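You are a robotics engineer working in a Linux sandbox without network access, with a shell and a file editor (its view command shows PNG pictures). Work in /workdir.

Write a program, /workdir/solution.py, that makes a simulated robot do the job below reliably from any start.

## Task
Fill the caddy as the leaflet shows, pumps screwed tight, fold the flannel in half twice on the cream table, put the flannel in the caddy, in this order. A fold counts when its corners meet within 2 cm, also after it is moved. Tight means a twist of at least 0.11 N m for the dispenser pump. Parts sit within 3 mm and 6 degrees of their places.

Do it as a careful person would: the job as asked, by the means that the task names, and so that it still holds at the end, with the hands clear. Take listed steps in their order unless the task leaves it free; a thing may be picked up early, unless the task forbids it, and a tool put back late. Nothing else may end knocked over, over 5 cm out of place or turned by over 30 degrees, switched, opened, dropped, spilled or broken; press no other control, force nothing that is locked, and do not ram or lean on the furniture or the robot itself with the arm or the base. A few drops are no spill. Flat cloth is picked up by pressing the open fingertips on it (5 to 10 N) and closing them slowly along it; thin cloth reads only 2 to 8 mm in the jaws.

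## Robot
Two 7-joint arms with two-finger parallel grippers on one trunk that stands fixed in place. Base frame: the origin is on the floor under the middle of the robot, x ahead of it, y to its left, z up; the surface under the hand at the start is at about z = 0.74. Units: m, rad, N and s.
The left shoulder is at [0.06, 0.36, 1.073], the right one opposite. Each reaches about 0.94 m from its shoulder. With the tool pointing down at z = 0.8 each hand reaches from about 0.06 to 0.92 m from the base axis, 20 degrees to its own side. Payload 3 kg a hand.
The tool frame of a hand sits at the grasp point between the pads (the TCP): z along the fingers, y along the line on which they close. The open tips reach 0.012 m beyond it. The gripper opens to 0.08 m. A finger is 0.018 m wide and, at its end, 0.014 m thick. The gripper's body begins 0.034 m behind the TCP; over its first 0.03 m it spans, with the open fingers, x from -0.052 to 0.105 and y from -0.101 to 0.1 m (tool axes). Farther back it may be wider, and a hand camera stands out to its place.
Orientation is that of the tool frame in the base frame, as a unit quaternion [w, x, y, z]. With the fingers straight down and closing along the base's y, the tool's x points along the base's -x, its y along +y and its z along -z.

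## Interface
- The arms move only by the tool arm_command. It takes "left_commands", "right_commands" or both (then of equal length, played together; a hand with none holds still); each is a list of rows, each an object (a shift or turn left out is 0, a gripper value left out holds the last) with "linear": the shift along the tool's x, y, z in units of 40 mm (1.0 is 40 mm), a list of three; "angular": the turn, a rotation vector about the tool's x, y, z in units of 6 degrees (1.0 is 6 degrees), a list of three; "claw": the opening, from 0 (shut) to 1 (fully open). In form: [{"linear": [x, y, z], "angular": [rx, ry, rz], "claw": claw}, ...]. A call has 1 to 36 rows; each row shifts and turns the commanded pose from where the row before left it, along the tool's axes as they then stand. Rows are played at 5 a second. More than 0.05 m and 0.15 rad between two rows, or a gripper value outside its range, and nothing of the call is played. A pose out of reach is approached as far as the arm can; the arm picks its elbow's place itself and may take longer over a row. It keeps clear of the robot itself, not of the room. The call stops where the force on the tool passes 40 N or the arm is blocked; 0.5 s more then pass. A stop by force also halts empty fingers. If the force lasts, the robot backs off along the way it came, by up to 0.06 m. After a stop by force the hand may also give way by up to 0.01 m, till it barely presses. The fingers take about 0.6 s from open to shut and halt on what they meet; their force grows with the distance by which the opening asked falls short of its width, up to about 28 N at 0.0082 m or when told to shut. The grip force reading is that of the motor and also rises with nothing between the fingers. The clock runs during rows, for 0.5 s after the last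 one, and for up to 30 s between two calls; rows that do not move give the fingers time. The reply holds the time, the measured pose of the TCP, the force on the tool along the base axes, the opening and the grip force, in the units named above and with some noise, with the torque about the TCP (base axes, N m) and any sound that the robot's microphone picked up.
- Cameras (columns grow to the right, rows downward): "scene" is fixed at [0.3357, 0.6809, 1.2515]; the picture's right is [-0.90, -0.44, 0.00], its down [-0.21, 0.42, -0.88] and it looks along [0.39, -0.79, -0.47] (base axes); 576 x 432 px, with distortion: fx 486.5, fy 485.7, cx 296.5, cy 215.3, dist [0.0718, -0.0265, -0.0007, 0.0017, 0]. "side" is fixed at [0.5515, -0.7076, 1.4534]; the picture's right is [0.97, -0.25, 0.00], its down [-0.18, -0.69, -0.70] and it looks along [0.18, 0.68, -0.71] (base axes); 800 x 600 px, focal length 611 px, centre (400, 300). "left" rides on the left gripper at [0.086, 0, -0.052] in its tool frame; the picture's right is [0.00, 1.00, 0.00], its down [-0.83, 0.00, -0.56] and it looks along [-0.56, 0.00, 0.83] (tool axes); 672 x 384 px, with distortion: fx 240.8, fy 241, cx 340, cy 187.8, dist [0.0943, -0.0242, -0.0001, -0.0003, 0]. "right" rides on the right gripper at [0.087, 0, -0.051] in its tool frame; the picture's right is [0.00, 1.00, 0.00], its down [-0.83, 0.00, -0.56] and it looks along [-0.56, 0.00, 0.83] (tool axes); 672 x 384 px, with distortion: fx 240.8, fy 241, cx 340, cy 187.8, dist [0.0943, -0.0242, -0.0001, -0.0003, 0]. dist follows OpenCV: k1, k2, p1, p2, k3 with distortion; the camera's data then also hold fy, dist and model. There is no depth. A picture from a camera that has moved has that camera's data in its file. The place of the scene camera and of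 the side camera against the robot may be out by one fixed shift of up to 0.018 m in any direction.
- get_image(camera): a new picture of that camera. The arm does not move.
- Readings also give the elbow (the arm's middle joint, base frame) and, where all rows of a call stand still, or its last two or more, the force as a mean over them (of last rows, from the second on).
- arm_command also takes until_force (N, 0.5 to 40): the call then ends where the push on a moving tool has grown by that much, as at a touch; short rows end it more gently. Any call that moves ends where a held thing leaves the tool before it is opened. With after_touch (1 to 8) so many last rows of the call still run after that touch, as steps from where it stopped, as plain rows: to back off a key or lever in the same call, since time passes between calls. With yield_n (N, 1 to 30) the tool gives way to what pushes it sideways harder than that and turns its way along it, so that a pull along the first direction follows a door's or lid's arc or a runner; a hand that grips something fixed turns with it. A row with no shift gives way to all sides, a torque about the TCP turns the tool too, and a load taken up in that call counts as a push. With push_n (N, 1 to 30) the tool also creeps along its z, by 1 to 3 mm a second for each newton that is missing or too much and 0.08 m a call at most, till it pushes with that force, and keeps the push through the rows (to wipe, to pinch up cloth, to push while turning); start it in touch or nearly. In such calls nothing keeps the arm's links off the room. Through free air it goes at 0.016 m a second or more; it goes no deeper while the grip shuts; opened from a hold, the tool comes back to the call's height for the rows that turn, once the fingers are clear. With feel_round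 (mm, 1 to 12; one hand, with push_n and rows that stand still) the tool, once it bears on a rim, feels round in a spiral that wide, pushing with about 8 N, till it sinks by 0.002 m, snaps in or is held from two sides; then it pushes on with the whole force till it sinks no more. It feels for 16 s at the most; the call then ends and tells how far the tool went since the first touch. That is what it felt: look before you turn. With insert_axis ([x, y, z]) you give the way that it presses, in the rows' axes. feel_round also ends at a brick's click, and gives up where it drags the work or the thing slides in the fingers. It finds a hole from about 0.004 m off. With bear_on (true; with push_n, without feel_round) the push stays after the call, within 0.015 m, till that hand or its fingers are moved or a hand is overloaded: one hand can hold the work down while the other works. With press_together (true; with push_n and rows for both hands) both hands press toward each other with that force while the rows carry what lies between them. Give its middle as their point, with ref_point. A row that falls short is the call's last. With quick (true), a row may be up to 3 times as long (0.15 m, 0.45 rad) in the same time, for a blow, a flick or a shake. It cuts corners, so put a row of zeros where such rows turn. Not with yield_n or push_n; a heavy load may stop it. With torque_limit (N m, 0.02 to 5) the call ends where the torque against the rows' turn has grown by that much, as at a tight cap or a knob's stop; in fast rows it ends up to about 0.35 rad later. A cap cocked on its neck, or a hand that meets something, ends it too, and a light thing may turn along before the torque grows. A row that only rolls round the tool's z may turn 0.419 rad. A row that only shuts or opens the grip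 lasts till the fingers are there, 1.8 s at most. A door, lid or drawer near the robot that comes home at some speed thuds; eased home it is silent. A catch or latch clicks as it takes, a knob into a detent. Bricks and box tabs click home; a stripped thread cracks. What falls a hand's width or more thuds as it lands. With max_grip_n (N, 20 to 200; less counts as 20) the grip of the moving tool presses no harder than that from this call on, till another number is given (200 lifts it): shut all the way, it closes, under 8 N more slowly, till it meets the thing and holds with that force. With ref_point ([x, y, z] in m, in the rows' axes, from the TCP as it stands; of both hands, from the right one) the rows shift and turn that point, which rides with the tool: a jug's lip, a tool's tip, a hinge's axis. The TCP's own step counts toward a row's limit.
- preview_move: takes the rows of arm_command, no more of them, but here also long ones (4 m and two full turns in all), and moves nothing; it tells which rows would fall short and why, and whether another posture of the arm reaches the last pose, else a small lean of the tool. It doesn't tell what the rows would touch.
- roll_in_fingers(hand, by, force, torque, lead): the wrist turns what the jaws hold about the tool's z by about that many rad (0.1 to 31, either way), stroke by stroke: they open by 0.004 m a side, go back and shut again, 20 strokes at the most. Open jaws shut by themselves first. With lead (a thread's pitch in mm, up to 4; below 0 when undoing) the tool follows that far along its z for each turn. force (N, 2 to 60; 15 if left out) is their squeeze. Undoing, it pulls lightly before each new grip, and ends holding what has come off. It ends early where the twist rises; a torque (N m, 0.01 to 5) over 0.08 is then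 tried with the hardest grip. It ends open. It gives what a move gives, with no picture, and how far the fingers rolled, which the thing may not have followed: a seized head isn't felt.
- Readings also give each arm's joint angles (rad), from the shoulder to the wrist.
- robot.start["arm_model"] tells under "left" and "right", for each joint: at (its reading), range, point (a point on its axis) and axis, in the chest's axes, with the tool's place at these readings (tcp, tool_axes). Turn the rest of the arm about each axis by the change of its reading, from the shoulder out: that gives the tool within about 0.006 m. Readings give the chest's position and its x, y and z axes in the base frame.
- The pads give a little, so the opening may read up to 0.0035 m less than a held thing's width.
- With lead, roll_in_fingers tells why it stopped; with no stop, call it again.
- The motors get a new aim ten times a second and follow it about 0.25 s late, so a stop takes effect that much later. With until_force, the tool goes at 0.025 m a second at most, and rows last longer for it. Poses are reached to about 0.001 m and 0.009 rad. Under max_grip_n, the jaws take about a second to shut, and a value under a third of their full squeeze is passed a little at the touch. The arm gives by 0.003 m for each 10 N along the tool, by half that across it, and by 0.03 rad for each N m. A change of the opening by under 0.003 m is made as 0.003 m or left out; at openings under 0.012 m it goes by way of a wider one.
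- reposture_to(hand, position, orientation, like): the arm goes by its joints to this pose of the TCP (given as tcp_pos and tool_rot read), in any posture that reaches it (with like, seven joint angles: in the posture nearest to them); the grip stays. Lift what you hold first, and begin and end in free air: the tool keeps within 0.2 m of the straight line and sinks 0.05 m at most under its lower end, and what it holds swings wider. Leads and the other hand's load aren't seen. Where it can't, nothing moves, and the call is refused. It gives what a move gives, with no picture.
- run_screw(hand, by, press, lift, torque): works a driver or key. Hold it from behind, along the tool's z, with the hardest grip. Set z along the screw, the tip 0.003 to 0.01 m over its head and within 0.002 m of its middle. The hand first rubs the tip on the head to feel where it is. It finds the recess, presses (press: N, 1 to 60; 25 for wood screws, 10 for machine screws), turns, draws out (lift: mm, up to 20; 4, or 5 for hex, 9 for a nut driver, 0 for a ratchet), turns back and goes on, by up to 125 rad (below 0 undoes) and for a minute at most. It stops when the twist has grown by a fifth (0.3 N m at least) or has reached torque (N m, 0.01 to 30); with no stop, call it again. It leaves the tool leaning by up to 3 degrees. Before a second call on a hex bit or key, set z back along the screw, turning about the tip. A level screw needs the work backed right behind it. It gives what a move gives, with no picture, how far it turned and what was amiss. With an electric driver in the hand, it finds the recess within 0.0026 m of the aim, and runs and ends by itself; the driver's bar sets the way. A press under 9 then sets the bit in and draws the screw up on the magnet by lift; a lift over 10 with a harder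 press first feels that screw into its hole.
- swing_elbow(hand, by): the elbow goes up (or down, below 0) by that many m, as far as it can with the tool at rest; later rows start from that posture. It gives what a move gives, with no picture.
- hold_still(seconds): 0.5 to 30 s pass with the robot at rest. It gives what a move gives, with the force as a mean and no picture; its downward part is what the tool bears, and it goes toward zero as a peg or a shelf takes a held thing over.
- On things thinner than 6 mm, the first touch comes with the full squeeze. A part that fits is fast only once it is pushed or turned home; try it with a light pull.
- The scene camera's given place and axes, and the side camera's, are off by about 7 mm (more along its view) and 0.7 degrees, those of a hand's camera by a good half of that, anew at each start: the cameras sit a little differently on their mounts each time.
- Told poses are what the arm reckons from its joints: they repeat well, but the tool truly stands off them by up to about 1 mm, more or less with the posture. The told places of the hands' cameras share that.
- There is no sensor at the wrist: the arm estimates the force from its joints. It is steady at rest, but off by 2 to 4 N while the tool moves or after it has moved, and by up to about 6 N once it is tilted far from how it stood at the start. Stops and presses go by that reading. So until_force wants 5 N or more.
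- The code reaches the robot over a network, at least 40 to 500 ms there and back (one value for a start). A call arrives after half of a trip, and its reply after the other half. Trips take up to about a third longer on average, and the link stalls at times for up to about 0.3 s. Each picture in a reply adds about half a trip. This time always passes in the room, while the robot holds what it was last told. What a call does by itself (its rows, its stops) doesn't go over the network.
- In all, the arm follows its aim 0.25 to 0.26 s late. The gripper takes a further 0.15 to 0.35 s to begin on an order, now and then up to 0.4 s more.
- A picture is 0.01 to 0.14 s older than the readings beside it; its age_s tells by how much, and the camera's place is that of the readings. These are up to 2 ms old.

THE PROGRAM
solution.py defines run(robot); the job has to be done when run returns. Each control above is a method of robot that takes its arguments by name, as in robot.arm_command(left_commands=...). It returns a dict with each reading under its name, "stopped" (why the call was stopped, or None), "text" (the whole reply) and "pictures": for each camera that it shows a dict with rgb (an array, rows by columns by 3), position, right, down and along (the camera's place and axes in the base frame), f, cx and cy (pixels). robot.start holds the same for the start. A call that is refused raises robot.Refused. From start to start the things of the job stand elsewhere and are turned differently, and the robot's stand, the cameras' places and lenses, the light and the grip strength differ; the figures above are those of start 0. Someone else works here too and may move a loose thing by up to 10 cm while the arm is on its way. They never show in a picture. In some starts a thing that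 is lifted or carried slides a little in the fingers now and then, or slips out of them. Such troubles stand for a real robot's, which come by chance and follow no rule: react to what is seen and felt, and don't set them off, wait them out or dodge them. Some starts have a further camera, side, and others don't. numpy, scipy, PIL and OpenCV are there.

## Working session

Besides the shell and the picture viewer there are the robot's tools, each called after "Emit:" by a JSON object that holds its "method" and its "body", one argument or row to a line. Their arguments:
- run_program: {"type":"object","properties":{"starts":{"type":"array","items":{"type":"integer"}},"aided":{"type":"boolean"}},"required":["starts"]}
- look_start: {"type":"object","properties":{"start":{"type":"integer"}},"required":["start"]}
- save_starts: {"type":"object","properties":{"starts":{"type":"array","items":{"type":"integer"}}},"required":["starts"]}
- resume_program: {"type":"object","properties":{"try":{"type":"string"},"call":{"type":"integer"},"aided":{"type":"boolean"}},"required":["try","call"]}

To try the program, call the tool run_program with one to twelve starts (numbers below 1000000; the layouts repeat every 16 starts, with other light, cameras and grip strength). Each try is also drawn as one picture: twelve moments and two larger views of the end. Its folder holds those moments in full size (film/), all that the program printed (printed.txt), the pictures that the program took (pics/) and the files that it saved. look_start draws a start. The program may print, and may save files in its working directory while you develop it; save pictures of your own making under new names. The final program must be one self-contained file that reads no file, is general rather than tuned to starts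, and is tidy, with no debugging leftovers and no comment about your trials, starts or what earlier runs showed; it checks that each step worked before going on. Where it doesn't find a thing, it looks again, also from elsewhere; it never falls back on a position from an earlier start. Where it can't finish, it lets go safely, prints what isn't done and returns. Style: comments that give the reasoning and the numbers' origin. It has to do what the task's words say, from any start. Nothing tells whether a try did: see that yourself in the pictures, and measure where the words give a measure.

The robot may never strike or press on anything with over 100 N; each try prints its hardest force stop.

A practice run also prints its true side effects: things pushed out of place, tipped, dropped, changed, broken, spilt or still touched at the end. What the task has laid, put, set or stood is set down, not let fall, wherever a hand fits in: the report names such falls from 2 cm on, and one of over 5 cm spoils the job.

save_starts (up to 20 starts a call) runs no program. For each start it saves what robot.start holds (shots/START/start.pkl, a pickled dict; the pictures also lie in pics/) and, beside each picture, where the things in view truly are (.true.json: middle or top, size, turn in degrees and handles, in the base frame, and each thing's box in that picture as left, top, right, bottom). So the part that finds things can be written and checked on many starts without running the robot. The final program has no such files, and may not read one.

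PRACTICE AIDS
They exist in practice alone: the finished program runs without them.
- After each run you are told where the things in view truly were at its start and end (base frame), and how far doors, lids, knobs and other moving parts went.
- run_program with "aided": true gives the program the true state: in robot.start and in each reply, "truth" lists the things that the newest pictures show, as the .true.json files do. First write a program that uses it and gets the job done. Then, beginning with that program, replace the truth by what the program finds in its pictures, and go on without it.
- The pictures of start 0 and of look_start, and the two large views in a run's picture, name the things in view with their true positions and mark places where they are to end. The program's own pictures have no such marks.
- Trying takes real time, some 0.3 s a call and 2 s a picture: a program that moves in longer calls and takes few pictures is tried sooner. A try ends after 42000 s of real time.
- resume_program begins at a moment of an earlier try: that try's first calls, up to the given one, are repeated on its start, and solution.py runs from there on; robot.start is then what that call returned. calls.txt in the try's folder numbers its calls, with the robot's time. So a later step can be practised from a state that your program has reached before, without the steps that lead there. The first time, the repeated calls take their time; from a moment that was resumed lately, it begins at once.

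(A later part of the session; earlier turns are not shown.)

Emit:
{"method": "run_program", "body": {
  "starts": [224,228,229,240,244,245,256,260,261,272,276,277],
  "aided": true
}}

```text
start 224: the program ran to its end; ended at 24 s after 15 calls; force stops 0; side effects: none; picture: runs/045_start224/film.png
truly, at the start (base frame, m): caddy middle [0.823, -0.261, 0.755], turned -95.0 degrees; hand wash bottle middle [0.597, -0.214, 0.789], turned -89.0 degrees; hand lotion bottle middle [0.65, -0.313, 0.789], turned -86.0 degrees; soap bar middle [0.634, -0.119, 0.771], turned -3.0 degrees; dispenser pump middle [0.64, -0.386, 0.805], turned -90.0 degrees; dispenser pump middle [0.641, -0.446, 0.805], turned -90.0 degrees; flannel middle [0.765, 0.273, 0.761], its own corners [[0.864, 0.296, 0.744], [0.808, 0.173, 0.743], [0.818, 0.22, 0.769], [0.692, 0.39, 0.743]], 31% lying open; cream table top [0.915, -0.02, 0.74], turned -90.0 degrees; caddy top [0.82, -0.292, 0.746], turned -95.0 degrees; pump holder middle [0.648, -0.416, 0.777], turned -90.0 degrees
truly, at the end (base frame, m): caddy middle [0.823, -0.261, 0.755], turned -95.0 degrees; hand wash bottle middle [0.597, -0.214, 0.789], turned -89.0 degrees; hand lotion bottle middle [0.65, -0.313, 0.789], turned -86.0 degrees; soap bar middle [0.634, -0.119, 0.771], turned -3.0 degrees; dispenser pump middle [0.64, -0.386, 0.805], turned -90.0 degrees; dispenser pump middle [0.641, -0.446, 0.805], turned -90.0 degrees; flannel middle [0.765, 0.273, 0.761], its own corners [[0.864, 0.296, 0.744], [0.808, 0.173, 0.743], [0.818, 0.22, 0.769], [0.692, 0.39, 0.743]], 31% lying open; cream table top [0.915, -0.02, 0.74], turned -90.0 degrees; caddy top [0.82, -0.292, 0.746], turned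 -95.0 degrees; pump holder middle [0.648, -0.416, 0.777], turned -90.0 degrees
EXC the caddy was not found
[] [] 59

start 228: the program ran to its end; ended at 19 s after 15 calls; force stops 0; side effects: none; picture: runs/045_start228/film.png
truly, at the start (base frame, m): caddy middle [0.851, -0.329, 0.755], turned -92.0 degrees; hand wash bottle middle [0.633, -0.181, 0.789], turned -79.0 degrees; hand lotion bottle middle [0.636, -0.295, 0.789], turned -102.0 degrees; soap bar middle [0.705, -0.157, 0.771], turned 8.0 degrees; dispenser pump middle [0.639, -0.427, 0.805], turned -108.0 degrees; dispenser pump middle [0.62, -0.484, 0.805], turned -108.0 degrees; flannel middle [0.765, 0.273, 0.761], its own corners [[0.864, 0.296, 0.744], [0.808, 0.173, 0.743], [0.818, 0.22, 0.769], [0.692, 0.39, 0.743]], 31% lying open; cream table top [0.915, -0.02, 0.74], turned -90.0 degrees; caddy top [0.85, -0.36, 0.746], turned -92.0 degrees; pump holder middle [0.636, -0.457, 0.777], turned -108.0 degrees
truly, at the end (base frame, m): caddy middle [0.851, -0.329, 0.755], turned -92.0 degrees; hand wash bottle middle [0.633, -0.181, 0.789], turned -79.0 degrees; hand lotion bottle middle [0.636, -0.295, 0.789], turned -102.0 degrees; soap bar middle [0.705, -0.157, 0.771], turned 8.0 degrees; dispenser pump middle [0.639, -0.427, 0.805], turned -108.0 degrees; dispenser pump middle [0.62, -0.484, 0.805], turned -108.0 degrees; flannel middle [0.765, 0.273, 0.761], its own corners [[0.864, 0.296, 0.744], [0.808, 0.173, 0.743], [0.818, 0.22, 0.769], [0.692, 0.39, 0.743]], 31% lying open; cream table top [0.915, -0.02, 0.74], turned -90.0 degrees; caddy top [0.85, -0.36, 0.746], turned -92.0 degrees; pump holder middle [0.636, -0.457, 0.777], turned -108.0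 degrees
EXC the caddy was not found
[] [] 49

start 229: the program ran to its end; ended at 25 s after 16 calls; force stops 0; side effects: none; picture: runs/045_start229/film.png
truly, at the start (base frame, m): caddy middle [0.816, -0.211, 0.755], turned -87.0 degrees; hand wash bottle middle [0.613, -0.192, 0.789], turned -92.0 degrees; hand lotion bottle middle [0.647, -0.305, 0.789], turned -75.0 degrees; soap bar middle [0.597, -0.13, 0.771], turned 3.0 degrees; dispenser pump middle [0.677, -0.401, 0.805], turned -122.0 degrees; dispenser pump middle [0.645, -0.451, 0.805], turned -122.0 degrees; flannel middle [0.765, 0.273, 0.761], its own corners [[0.864, 0.296, 0.744], [0.808, 0.173, 0.743], [0.818, 0.22, 0.769], [0.692, 0.39, 0.743]], 31% lying open; cream table top [0.915, -0.02, 0.74], turned -90.0 degrees; caddy top [0.818, -0.242, 0.746], turned -87.0 degrees; pump holder middle [0.667, -0.43, 0.777], turned -122.0 degrees
truly, at the end (base frame, m): caddy middle [0.816, -0.211, 0.755], turned -87.0 degrees; hand wash bottle middle [0.613, -0.192, 0.789], turned -92.0 degrees; hand lotion bottle middle [0.647, -0.305, 0.789], turned -75.0 degrees; soap bar middle [0.597, -0.13, 0.771], turned 3.0 degrees; dispenser pump middle [0.677, -0.401, 0.805], turned -122.0 degrees; dispenser pump middle [0.645, -0.451, 0.805], turned -122.0 degrees; flannel middle [0.765, 0.273, 0.761], its own corners [[0.864, 0.296, 0.744], [0.808, 0.173, 0.743], [0.818, 0.22, 0.769], [0.692, 0.39, 0.743]], 31% lying open; cream table top [0.915, -0.02, 0.74], turned -90.0 degrees; caddy top [0.818, -0.242, 0.746], turned -87.0 degrees; pump holder middle [0.667, -0.43, 0.777], turned -122.0 degrees
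EXC the caddy was not found
[] [] 64

start 240: the program ran to its end; ended at 27 s after 16 calls; force stops 0; side effects: none; picture: runs/045_start240/film.png
truly, at the start (base frame, m): caddy middle [0.823, -0.261, 0.755], turned -95.0 degrees; hand wash bottle middle [0.597, -0.214, 0.789], turned -89.0 degrees; hand lotion bottle middle [0.65, -0.313, 0.789], turned -86.0 degrees; soap bar middle [0.634, -0.119, 0.771], turned -3.0 degrees; dispenser pump middle [0.64, -0.386, 0.805], turned -90.0 degrees; dispenser pump middle [0.641, -0.446, 0.805], turned -90.0 degrees; flannel middle [0.765, 0.273, 0.761], its own corners [[0.864, 0.296, 0.744], [0.808, 0.173, 0.743], [0.818, 0.22, 0.769], [0.692, 0.39, 0.743]], 31% lying open; cream table top [0.915, -0.02, 0.74], turned -90.0 degrees; caddy top [0.82, -0.292, 0.746], turned -95.0 degrees; pump holder middle [0.648, -0.416, 0.777], turned -90.0 degrees
truly, at the end (base frame, m): caddy middle [0.823, -0.261, 0.755], turned -95.0 degrees; hand wash bottle middle [0.597, -0.214, 0.789], turned -89.0 degrees; hand lotion bottle middle [0.65, -0.313, 0.789], turned -86.0 degrees; soap bar middle [0.634, -0.119, 0.771], turned -3.0 degrees; dispenser pump middle [0.64, -0.386, 0.805], turned -90.0 degrees; dispenser pump middle [0.641, -0.446, 0.805], turned -90.0 degrees; flannel middle [0.765, 0.273, 0.761], its own corners [[0.864, 0.296, 0.744], [0.808, 0.173, 0.743], [0.818, 0.22, 0.769], [0.692, 0.39, 0.743]], 31% lying open; cream table top [0.915, -0.02, 0.74], turned -90.0 degrees; caddy top [0.82, -0.292, 0.746], turned -95.0 degrees; pump holder middle [0.648, -0.416, 0.777], turned -90.0 degrees
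EXC the caddy was not found
[] [] 65

start 244: the program ran to its end; ended at 24 s after 15 calls; force stops 0; side effects: none; picture: runs/045_start244/film.png
truly, at the start (base frame, m): caddy middle [0.851, -0.329, 0.755], turned -92.0 degrees; hand wash bottle middle [0.633, -0.181, 0.789], turned -79.0 degrees; hand lotion bottle middle [0.636, -0.295, 0.789], turned -102.0 degrees; soap bar middle [0.705, -0.157, 0.771], turned 8.0 degrees; dispenser pump middle [0.639, -0.427, 0.805], turned -108.0 degrees; dispenser pump middle [0.62, -0.484, 0.805], turned -108.0 degrees; flannel middle [0.765, 0.273, 0.761], its own corners [[0.864, 0.296, 0.744], [0.808, 0.173, 0.743], [0.818, 0.22, 0.769], [0.692, 0.39, 0.743]], 31% lying open; cream table top [0.915, -0.02, 0.74], turned -90.0 degrees; caddy top [0.85, -0.36, 0.746], turned -92.0 degrees; pump holder middle [0.636, -0.457, 0.777], turned -108.0 degrees
truly, at the end (base frame, m): caddy middle [0.851, -0.329, 0.755], turned -92.0 degrees; hand wash bottle middle [0.633, -0.181, 0.789], turned -79.0 degrees; hand lotion bottle middle [0.636, -0.295, 0.789], turned -102.0 degrees; soap bar middle [0.705, -0.157, 0.771], turned 8.0 degrees; dispenser pump middle [0.639, -0.427, 0.805], turned -108.0 degrees; dispenser pump middle [0.62, -0.484, 0.805], turned -108.0 degrees; flannel middle [0.765, 0.273, 0.761], its own corners [[0.864, 0.296, 0.744], [0.808, 0.173, 0.743], [0.818, 0.22, 0.769], [0.692, 0.39, 0.743]], 31% lying open; cream table top [0.915, -0.02, 0.74], turned -90.0 degrees; caddy top [0.85, -0.36, 0.746], turned -92.0 degrees; pump holder middle [0.636, -0.457, 0.777], turned -108.0 degrees
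EXC the caddy was not found
[] [] 62

start 245: the program ran to its end; ended at 33 s after 22 calls; force stops 0; side effects: none; picture: runs/045_start245/film.png
truly, at the start (base frame, m): caddy middle [0.816, -0.211, 0.755], turned -87.0 degrees; hand wash bottle middle [0.613, -0.192, 0.789], turned -92.0 degrees; hand lotion bottle middle [0.647, -0.305, 0.789], turned -75.0 degrees; soap bar middle [0.597, -0.13, 0.771], turned 3.0 degrees; dispenser pump middle [0.677, -0.401, 0.805], turned -122.0 degrees; dispenser pump middle [0.645, -0.451, 0.805], turned -122.0 degrees; flannel middle [0.765, 0.273, 0.761], its own corners [[0.864, 0.296, 0.744], [0.808, 0.173, 0.743], [0.818, 0.22, 0.769], [0.692, 0.39, 0.743]], 31% lying open; cream table top [0.915, -0.02, 0.74], turned -90.0 degrees; caddy top [0.818, -0.242, 0.746], turned -87.0 degrees; pump holder middle [0.667, -0.43, 0.777], turned -122.0 degrees
truly, at the end (base frame, m): caddy middle [0.816, -0.211, 0.755], turned -87.0 degrees; hand wash bottle middle [0.613, -0.192, 0.789], turned -92.0 degrees; hand lotion bottle middle [0.647, -0.305, 0.789], turned -75.0 degrees; soap bar middle [0.597, -0.13, 0.771], turned 3.0 degrees; dispenser pump middle [0.677, -0.401, 0.805], turned -122.0 degrees; dispenser pump middle [0.645, -0.451, 0.805], turned -122.0 degrees; flannel middle [0.765, 0.273, 0.761], its own corners [[0.864, 0.296, 0.744], [0.808, 0.173, 0.743], [0.818, 0.22, 0.769], [0.692, 0.39, 0.743]], 31% lying open; cream table top [0.915, -0.02, 0.74], turned -90.0 degrees; caddy top [0.818, -0.242, 0.746], turned -87.0 degrees; pump holder middle [0.667, -0.43, 0.777], turned -122.0 degrees
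EXC the caddy was not found
[] [] 77

start 256: the program ran to its end; ended at 30 s after 22 calls; force stops 0; side effects: none; picture: runs/045_start256/film.png
truly, at the start (base frame, m): caddy middle [0.823, -0.261, 0.755], turned -95.0 degrees; hand wash bottle middle [0.597, -0.214, 0.789], turned -89.0 degrees; hand lotion bottle middle [0.65, -0.313, 0.789], turned -86.0 degrees; soap bar middle [0.634, -0.119, 0.771], turned -3.0 degrees; dispenser pump middle [0.64, -0.386, 0.805], turned -90.0 degrees; dispenser pump middle [0.641, -0.446, 0.805], turned -90.0 degrees; flannel middle [0.765, 0.273, 0.761], its own corners [[0.864, 0.296, 0.744], [0.808, 0.173, 0.743], [0.818, 0.22, 0.769], [0.692, 0.39, 0.743]], 31% lying open; cream table top [0.915, -0.02, 0.74], turned -90.0 degrees; caddy top [0.82, -0.292, 0.746], turned -95.0 degrees; pump holder middle [0.648, -0.416, 0.777], turned -90.0 degrees
truly, at the end (base frame, m): caddy middle [0.823, -0.261, 0.755], turned -95.0 degrees; hand wash bottle middle [0.597, -0.214, 0.789], turned -89.0 degrees; hand lotion bottle middle [0.65, -0.313, 0.789], turned -86.0 degrees; soap bar middle [0.634, -0.119, 0.771], turned -3.0 degrees; dispenser pump middle [0.64, -0.386, 0.805], turned -90.0 degrees; dispenser pump middle [0.641, -0.446, 0.805], turned -90.0 degrees; flannel middle [0.765, 0.273, 0.761], its own corners [[0.864, 0.296, 0.744], [0.808, 0.173, 0.743], [0.818, 0.22, 0.769], [0.692, 0.39, 0.743]], 31% lying open; cream table top [0.915, -0.02, 0.74], turned -90.0 degrees; caddy top [0.82, -0.292, 0.746], turned -95.0 degrees; pump holder middle [0.648, -0.416, 0.777], turned -90.0 degrees
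EXC the caddy was not found
[] [] 75

start 260: the program ran to its end; ended at 21 s after 15 calls; force stops 0; side effects: none; picture: runs/045_start260/film.png
truly, at the start (base frame, m): caddy middle [0.851, -0.329, 0.755], turned -92.0 degrees; hand wash bottle middle [0.633, -0.181, 0.789], turned -79.0 degrees; hand lotion bottle middle [0.636, -0.295, 0.789], turned -102.0 degrees; soap bar middle [0.705, -0.157, 0.771], turned 8.0 degrees; dispenser pump middle [0.639, -0.427, 0.805], turned -108.0 degrees; dispenser pump middle [0.62, -0.484, 0.805], turned -108.0 degrees; flannel middle [0.765, 0.273, 0.761], its own corners [[0.864, 0.296, 0.744], [0.808, 0.173, 0.743], [0.818, 0.22, 0.769], [0.692, 0.39, 0.743]], 31% lying open; cream table top [0.915, -0.02, 0.74], turned -90.0 degrees; caddy top [0.85, -0.36, 0.746], turned -92.0 degrees; pump holder middle [0.636, -0.457, 0.777], turned -108.0 degrees
truly, at the end (base frame, m): caddy middle [0.851, -0.329, 0.755], turned -92.0 degrees; hand wash bottle middle [0.633, -0.181, 0.789], turned -79.0 degrees; hand lotion bottle middle [0.636, -0.295, 0.789], turned -102.0 degrees; soap bar middle [0.705, -0.157, 0.771], turned 8.0 degrees; dispenser pump middle [0.639, -0.427, 0.805], turned -108.0 degrees; dispenser pump middle [0.62, -0.484, 0.805], turned -108.0 degrees; flannel middle [0.765, 0.273, 0.761], its own corners [[0.864, 0.296, 0.744], [0.808, 0.173, 0.743], [0.818, 0.22, 0.769], [0.692, 0.39, 0.743]], 31% lying open; cream table top [0.915, -0.02, 0.74], turned -90.0 degrees; caddy top [0.85, -0.36, 0.746], turned -92.0 degrees; pump holder middle [0.636, -0.457, 0.777], turned -108.0 degrees
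EXC the caddy was not found
[] [] 51

start 261: the program ran to its end; ended at 20 s after 16 calls; force stops 0; side effects: none; picture: runs/045_start261/film.png
truly, at the start (base frame, m): caddy middle [0.816, -0.211, 0.755], turned -87.0 degrees; hand wash bottle middle [0.613, -0.192, 0.789], turned -92.0 degrees; hand lotion bottle middle [0.647, -0.305, 0.789], turned -75.0 degrees; soap bar middle [0.597, -0.13, 0.771], turned 3.0 degrees; dispenser pump middle [0.677, -0.401, 0.805], turned -122.0 degrees; dispenser pump middle [0.645, -0.451, 0.805], turned -122.0 degrees; flannel middle [0.765, 0.273, 0.761], its own corners [[0.864, 0.296, 0.744], [0.808, 0.173, 0.743], [0.818, 0.22, 0.769], [0.692, 0.39, 0.743]], 31% lying open; cream table top [0.915, -0.02, 0.74], turned -90.0 degrees; caddy top [0.818, -0.242, 0.746], turned -87.0 degrees; pump holder middle [0.667, -0.43, 0.777], turned -122.0 degrees
truly, at the end (base frame, m): caddy middle [0.816, -0.211, 0.755], turned -87.0 degrees; hand wash bottle middle [0.613, -0.192, 0.789], turned -92.0 degrees; hand lotion bottle middle [0.647, -0.305, 0.789], turned -75.0 degrees; soap bar middle [0.597, -0.13, 0.771], turned 3.0 degrees; dispenser pump middle [0.677, -0.401, 0.805], turned -122.0 degrees; dispenser pump middle [0.645, -0.451, 0.805], turned -122.0 degrees; flannel middle [0.765, 0.273, 0.761], its own corners [[0.864, 0.296, 0.744], [0.808, 0.173, 0.743], [0.818, 0.22, 0.769], [0.692, 0.39, 0.743]], 31% lying open; cream table top [0.915, -0.02, 0.74], turned -90.0 degrees; caddy top [0.818, -0.242, 0.746], turned -87.0 degrees; pump holder middle [0.667, -0.43, 0.777], turned -122.0 degrees
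EXC the caddy was not found
[] [] 54

start 272: the program ran to its end; ended at 22 s after 16 calls; force stops 0; side effects: none; picture: runs/045_start272/film.png
truly, at the start (base frame, m): caddy middle [0.823, -0.261, 0.755], turned -95.0 degrees; hand wash bottle middle [0.597, -0.214, 0.789], turned -89.0 degrees; hand lotion bottle middle [0.65, -0.313, 0.789], turned -86.0 degrees; soap bar middle [0.634, -0.119, 0.771], turned -3.0 degrees; dispenser pump middle [0.64, -0.386, 0.805], turned -90.0 degrees; dispenser pump middle [0.641, -0.446, 0.805], turned -90.0 degrees; flannel middle [0.765, 0.273, 0.761], its own corners [[0.864, 0.296, 0.744], [0.808, 0.173, 0.743], [0.818, 0.22, 0.769], [0.692, 0.39, 0.743]], 31% lying open; cream table top [0.915, -0.02, 0.74], turned -90.0 degrees; caddy top [0.82, -0.292, 0.746], turned -95.0 degrees; pump holder middle [0.648, -0.416, 0.777], turned -90.0 degrees
truly, at the end (base frame, m): caddy middle [0.823, -0.261, 0.755], turned -95.0 degrees; hand wash bottle middle [0.597, -0.214, 0.789], turned -89.0 degrees; hand lotion bottle middle [0.65, -0.313, 0.789], turned -86.0 degrees; soap bar middle [0.634, -0.119, 0.771], turned -3.0 degrees; dispenser pump middle [0.64, -0.386, 0.805], turned -90.0 degrees; dispenser pump middle [0.641, -0.446, 0.805], turned -90.0 degrees; flannel middle [0.765, 0.273, 0.761], its own corners [[0.864, 0.296, 0.744], [0.808, 0.173, 0.743], [0.818, 0.22, 0.769], [0.692, 0.39, 0.743]], 31% lying open; cream table top [0.915, -0.02, 0.74], turned -90.0 degrees; caddy top [0.82, -0.292, 0.746], turned -95.0 degrees; pump holder middle [0.648, -0.416, 0.777], turned -90.0 degrees
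EXC the caddy was not found
[] [] 56

start 276: the program ran to its end; ended at 20 s after 16 calls; force stops 0; side effects: none; picture: runs/045_start276/film.png
truly, at the start (base frame, m): caddy middle [0.851, -0.329, 0.755], turned -92.0 degrees; hand wash bottle middle [0.633, -0.181, 0.789], turned -79.0 degrees; hand lotion bottle middle [0.636, -0.294, 0.789], turned -102.0 degrees; soap bar middle [0.705, -0.157, 0.771], turned 8.0 degrees; dispenser pump middle [0.639, -0.427, 0.805], turned -108.0 degrees; dispenser pump middle [0.62, -0.483, 0.805], turned -108.0 degrees; flannel middle [0.765, 0.273, 0.761], its own corners [[0.864, 0.297, 0.744], [0.808, 0.173, 0.743], [0.818, 0.22, 0.769], [0.692, 0.39, 0.743]], 31% lying open; cream table top [0.915, -0.02, 0.74], turned -90.0 degrees; caddy top [0.85, -0.36, 0.746], turned -92.0 degrees; pump holder middle [0.636, -0.457, 0.777], turned -108.0 degrees
truly, at the end (base frame, m): caddy middle [0.851, -0.329, 0.755], turned -92.0 degrees; hand wash bottle middle [0.633, -0.181, 0.789], turned -79.0 degrees; hand lotion bottle middle [0.636, -0.294, 0.789], turned -102.0 degrees; soap bar middle [0.705, -0.157, 0.771], turned 8.0 degrees; dispenser pump middle [0.639, -0.427, 0.805], turned -108.0 degrees; dispenser pump middle [0.62, -0.483, 0.805], turned -108.0 degrees; flannel middle [0.765, 0.273, 0.761], its own corners [[0.864, 0.297, 0.744], [0.808, 0.173, 0.743], [0.818, 0.22, 0.769], [0.692, 0.39, 0.743]], 31% lying open; cream table top [0.915, -0.02, 0.74], turned -90.0 degrees; caddy top [0.85, -0.36, 0.746], turned -92.0 degrees; pump holder middle [0.636, -0.457, 0.777], turned -108.0 degrees
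EXC the caddy was not found
[] [] 53

start 277: the program ran to its end; ended at 32 s after 21 calls; force stops 0; side effects: none; picture: runs/045_start277/film.png
truly, at the start (base frame, m): caddy middle [0.816, -0.211, 0.755], turned -87.0 degrees; hand wash bottle middle [0.613, -0.192, 0.789], turned -92.0 degrees; hand lotion bottle middle [0.647, -0.305, 0.789], turned -75.0 degrees; soap bar middle [0.597, -0.13, 0.771], turned 3.0 degrees; dispenser pump middle [0.677, -0.401, 0.805], turned -122.0 degrees; dispenser pump middle [0.645, -0.451, 0.805], turned -122.0 degrees; flannel middle [0.765, 0.273, 0.761], its own corners [[0.864, 0.296, 0.744], [0.808, 0.173, 0.743], [0.818, 0.22, 0.769], [0.692, 0.39, 0.743]], 31% lying open; cream table top [0.915, -0.02, 0.74], turned -90.0 degrees; caddy top [0.818, -0.242, 0.746], turned -87.0 degrees; pump holder middle [0.667, -0.43, 0.777], turned -122.0 degrees
truly, at the end (base frame, m): caddy middle [0.816, -0.211, 0.755], turned -87.0 degrees; hand wash bottle middle [0.613, -0.192, 0.789], turned -92.0 degrees; hand lotion bottle middle [0.647, -0.305, 0.789], turned -75.0 degrees; soap bar middle [0.597, -0.13, 0.771], turned 3.0 degrees; dispenser pump middle [0.677, -0.401, 0.805], turned -122.0 degrees; dispenser pump middle [0.645, -0.451, 0.805], turned -122.0 degrees; flannel middle [0.765, 0.273, 0.761], its own corners [[0.864, 0.296, 0.744], [0.808, 0.173, 0.743], [0.818, 0.22, 0.769], [0.692, 0.39, 0.743]], 31% lying open; cream table top [0.915, -0.02, 0.74], turned -90.0 degrees; caddy top [0.818, -0.242, 0.746], turned -87.0 degrees; pump holder middle [0.667, -0.43, 0.777], turned -122.0 degrees
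EXC the caddy was not found
[] [] 79
```

```bash
cd /workdir; ls; wc -l src/*.py; cat src/60_scene.py
```

```text
__pycache__
dev
pics
py
runs
shots
solution.py
src
src_011
src_013
src_016
src_017
src_019
src_020
src_029
src_034
src_040
start0
v
    31 src/00_head.py
   109 src/10_geometry.py
   158 src/20_things.py
   143 src/30_pictures.py
   170 src/40_fitting.py
   132 src/45_outline.py
   186 src/50_motion.py
   180 src/60_scene.py
   126 src/65_planning.py
   104 src/67_sliding.py
   348 src/70_filling.py
   415 src/80_flannel.py
   122 src/85_stowing.py
    40 src/90_run.py
  2264 total
# ---------------------------------------------------------------------------------------------
# Keeping track of the caddy and its parts
# ---------------------------------------------------------------------------------------------
# Spots to look at when a thing's place is unknown; together they cover what the right hand reaches.
SEARCH = [(0.66, -0.08), (0.66, -0.27), (0.66, -0.46), (0.82, -0.25), (0.8, -0.48), (0.78, 0.05)]
LEAFLET_X = 0.95      # the leaflet, printed in the parts' colours, stands farther off than this
ON_END, ON_SIDE, ON_FACE = np.eye(3), rotation([0, math.pi / 2, 0]), rotation([math.pi / 2, 0, 0])
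# How each may rest on a flat top. A fallen pump rolls on its collar till the spout touches.
ATTITUDES = {SOAP: (ON_END, ON_SIDE, ON_FACE), WASH: (ON_END, ON_SIDE), LOTION: (ON_END, ON_SIDE), HOLDER: (ON_END,),
             PUMP: (ON_SIDE @ yawed(27), ON_SIDE @ yawed(153))}
REST = {'left': Pose([0.5, 0.48, 1.03], tool()), 'right': Pose([0.5, -0.33, 1.03], tool(30))}


def upside_down(body):
    return Pose(UP * body.size[2], ON_FACE @ ON_FACE)


class Scene:
    """The rigid things, as last seen by the right hand's camera."""

    def __init__(self, hand):
        self.hand = hand
        self.things = [Thing(body) for body in (CADDY, SOAP, WASH, LOTION, HOLDER, PUMP, PUMP)]
        self.caddy, self.soap, self.wash, self.lotion, self.holder, *self.pumps = self.things
        self.home = None        # where the caddy stood before the robot moved it
        self.load = []          # what has been put in the caddy
        self.heaps = []         # the flannel, as something to keep clear of

    def known(self, *but):
        return [thing for thing in self.things if thing.pose is not None and thing not in but]

    def loose(self):
        return self.known(*self.load)

    def riders(self):
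        """The caddy and all that stands in it."""
        return [thing for thing in self.known() if self.caddy.under(thing.middle)]

    def shift_caddy(self, pose):
        shift = pose @ self.caddy.pose.inverse()
        for thing in self.riders():
            thing.pose = pose if thing is self.caddy else shift @ thing.pose

    def room(self, points, *but):
        """How near these points come to the table or to a thing on it."""
        middle = points.mean(0)
        return min([points[:, 2].min() - TABLE] + [thing.gap(points) for thing in self.known(*but) + self.heaps
                                                   if dist(middle[:2], thing.middle[:2]) < 0.35])

    def view(self, xy, yaw, distance=0.3):
        """Look at a spot from 30 degrees off the vertical: from straight above, gloss hides colours."""
        for tilt in range(30, 60, 5):
            pose = self.hand.overhead(viewpoint(at(xy, TABLE + 0.04), self.hand.outward(xy) + yaw, tilt, distance))
            if dist(pose.points(EYE)[:2], xy) < (distance + 0.03) * math.sin(math.radians(tilt)):
                break
        self.hand.travel(pose)
        return self.hand.look()

    def best_fit(self, thing, starts, shots, freedoms=(ON_TABLE,)):
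        """Take the best of the poses to which these starts lead, if edges and colour bear it out."""
        others, best = self.known(thing), (0.0, None)
        for start, ways in itertools.product(starts, freedoms):
            pose, share = align(thing.body, start, shots, others, ways=ways)
            colour = agreement(thing.body, pose, shots, others)
            # A fit that is free to tilt always does a little better, so it has to do clearly better.
            score = share + colour - 0.15 * (ways == ANY_WAY)
            # Gloss may hide most of the colour of a thing whose edges show just where it is known to be.
            expected = thing.pose is not None and dist(thing.middle, pose.points(thing.body.middle)) < 0.008
            if (share > 0.5 and colour > 0.4 or expected and share > 0.75 and colour > 0.0) and score > best[0]:
                best = score, pose
        thing.pose = best[1] or thing.pose
        return best[1] is not None

    def confirm(self, thing, shots):
        """Whether the thing is still about where it was; its pose is refined."""
        return self.best_fit(thing, [thing.pose], shots)

    def spot(self, thing, shots):
        """Search these pictures for the thing. A part seen before may have fallen and lean on something."""
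        body, others = thing.body, self.known(thing)
        starts = [thing.pose] * (thing.pose is not None)
        freedoms = (ON_TABLE, ANY_WAY) if starts and body.grips and thing not in self.load else (ON_TABLE,)
        for shot in shots:
            if body is CADDY:
                starts.append(spot_caddy(shot, others)[0])
                continue
            free = shot.mask(body.colour) & shot.table_mask(0.03 if body is not HOLDER else 0.0)
            for other in others:
                if other.body.colour == body.colour:
                    free &= ~grown(shot.outline(other.pose.points(other.body.coloured)), 3)
            for blob in blobs(grown(free, 1), 120)[:3]:
                starts += [pose for pose in self.guess(shot, body, blob) if pose.p[0] < LEAFLET_X]
        return self.best_fit(thing, starts, shots, freedoms)

    def guess(self, shot, body, blob):
        """How the body may rest where this blob shows: on the table, in the caddy; a pump in a hole too."""
        in_caddy = self.caddy.under(shot.on_level(np.argwhere(blob).mean(0)[::-1], TABLE + RIM))
        found = guesses(shot, body, blob, ATTITUDES[body], TABLE + FLOOR * in_caddy)
        for collar in (HOLDER.size[2], FLOOR + LOOSE) if body is PUMP else ():
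            found += guesses(shot, body, blob, [ON_END], TABLE + collar - TUBE)
        return found

    def locate(self, thing):
        """Find the thing in two pictures from different sides: where it was, else anywhere."""
        for xy in ([] if thing.pose is None else [thing.middle[:2]]) + SEARCH:
            for _ in range(2):
                if not self.spot(thing, [self.view(xy, yaw) for yaw in (-35, 35)]):
                    break
                if dist(thing.middle[:2], xy) < 0.12:
                    if thing in (self.wash, self.lotion) and not thing.upright:
                        self.find_neck(thing)
                    return
                xy = thing.middle[:2]
        raise Trouble(f'the {thing.body.name} was not found')

    def find_neck(self, bottle):
        """A lying bottle's edges fit both ways round; a look across it shows which end has the neck."""
        body, xy = bottle.body, bottle.middle[:2]
        shot = self.view(xy, wrap(heading(bottle.pose.R[:, 2]) + 90 - self.hand.outward(xy), 180))
        neck = Body('neck', body.colour, body.prisms[1:])
        bottle.pose = max(bottle.pose, bottle.pose @ upside_down(body),
                          key=lambda pose: agreement(neck, pose, [shot], self.known(bottle)))

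    def relocate(self, thing):
        """Locate a thing anew. What stands in the caddy has moved with it."""
        before = thing.pose
        self.locate(thing)
        if thing is self.caddy:
            thing.pose, seen = before, thing.pose
            self.shift_caddy(seen)

    def missing(self, shot):
        """The things in whose place this picture shows bare table."""
        return [thing for thing in self.known() if agreement(thing.body, thing.pose, [shot], self.known(thing)) < -0.3]

    def calibrate(self):
        """Find the caddy and, from three sides of it, how the hand's camera truly sits on its mount."""
        hand, caddy = self.hand, self.caddy
        for xy in sorted(SEARCH, reverse=True):
            start, share = spot_caddy(self.view(xy, 0), [])
            if share > 0.3:
                shots = []
                for yaw in (70, 0, -70):
                    hand.travel(viewpoint(start.points(CADDY.middle), yaw, 30, 0.28))
                    shots.append(hand.look())
                for pose in (start, start.turned(180)):
                    caddy.pose, share = align(CADDY, pose, shots, mount=hand.mount, reaches=(12, 8, 5, 3, 2.5, 2.5))
                    if share > 0.75:
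                        self.home = caddy.pose
                        return
        raise Trouble('the caddy was not found')

    def survey(self):
        """Find all the parts: first along the table's near edge, then each one that is missing."""
        for xy in SEARCH[:3]:
            shots = [self.view(xy, yaw) for yaw in (-35, 35)]
            for thing in self.things:
                if thing.pose is None and self.spot(thing, shots) and dist(thing.middle[:2], xy) > 0.14:
                    thing.pose = None
        for thing in self.things:
            if thing.pose is None:
                self.locate(thing)

    def calibrate_by_caddy(self, hand):
        """The other camera's mount, from the caddy, whose place is known by now."""
        for _ in range(3):
            self.hand.travel(Pose([0.45, -0.5, 1.05], tool()))
            shots = []
            for roll in (45, 0, -45):
                hand.travel(hand.overhead(viewpoint(self.caddy.middle, -50, 50, 0.44, roll)))
                shots.append(hand.look())
            hand.travel(REST[hand.name])
            if align(CADDY, self.caddy.pose, shots, self.known(self.caddy), ways=(), mount=hand.mount,
                     reaches=(9, 6, 4, 2.5, 2.5))[1] > 0.6:
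                return
            hand.mount[:] = 0.0
            self.locate(self.caddy)
        raise Trouble('the two cameras do not agree on the caddy')
```

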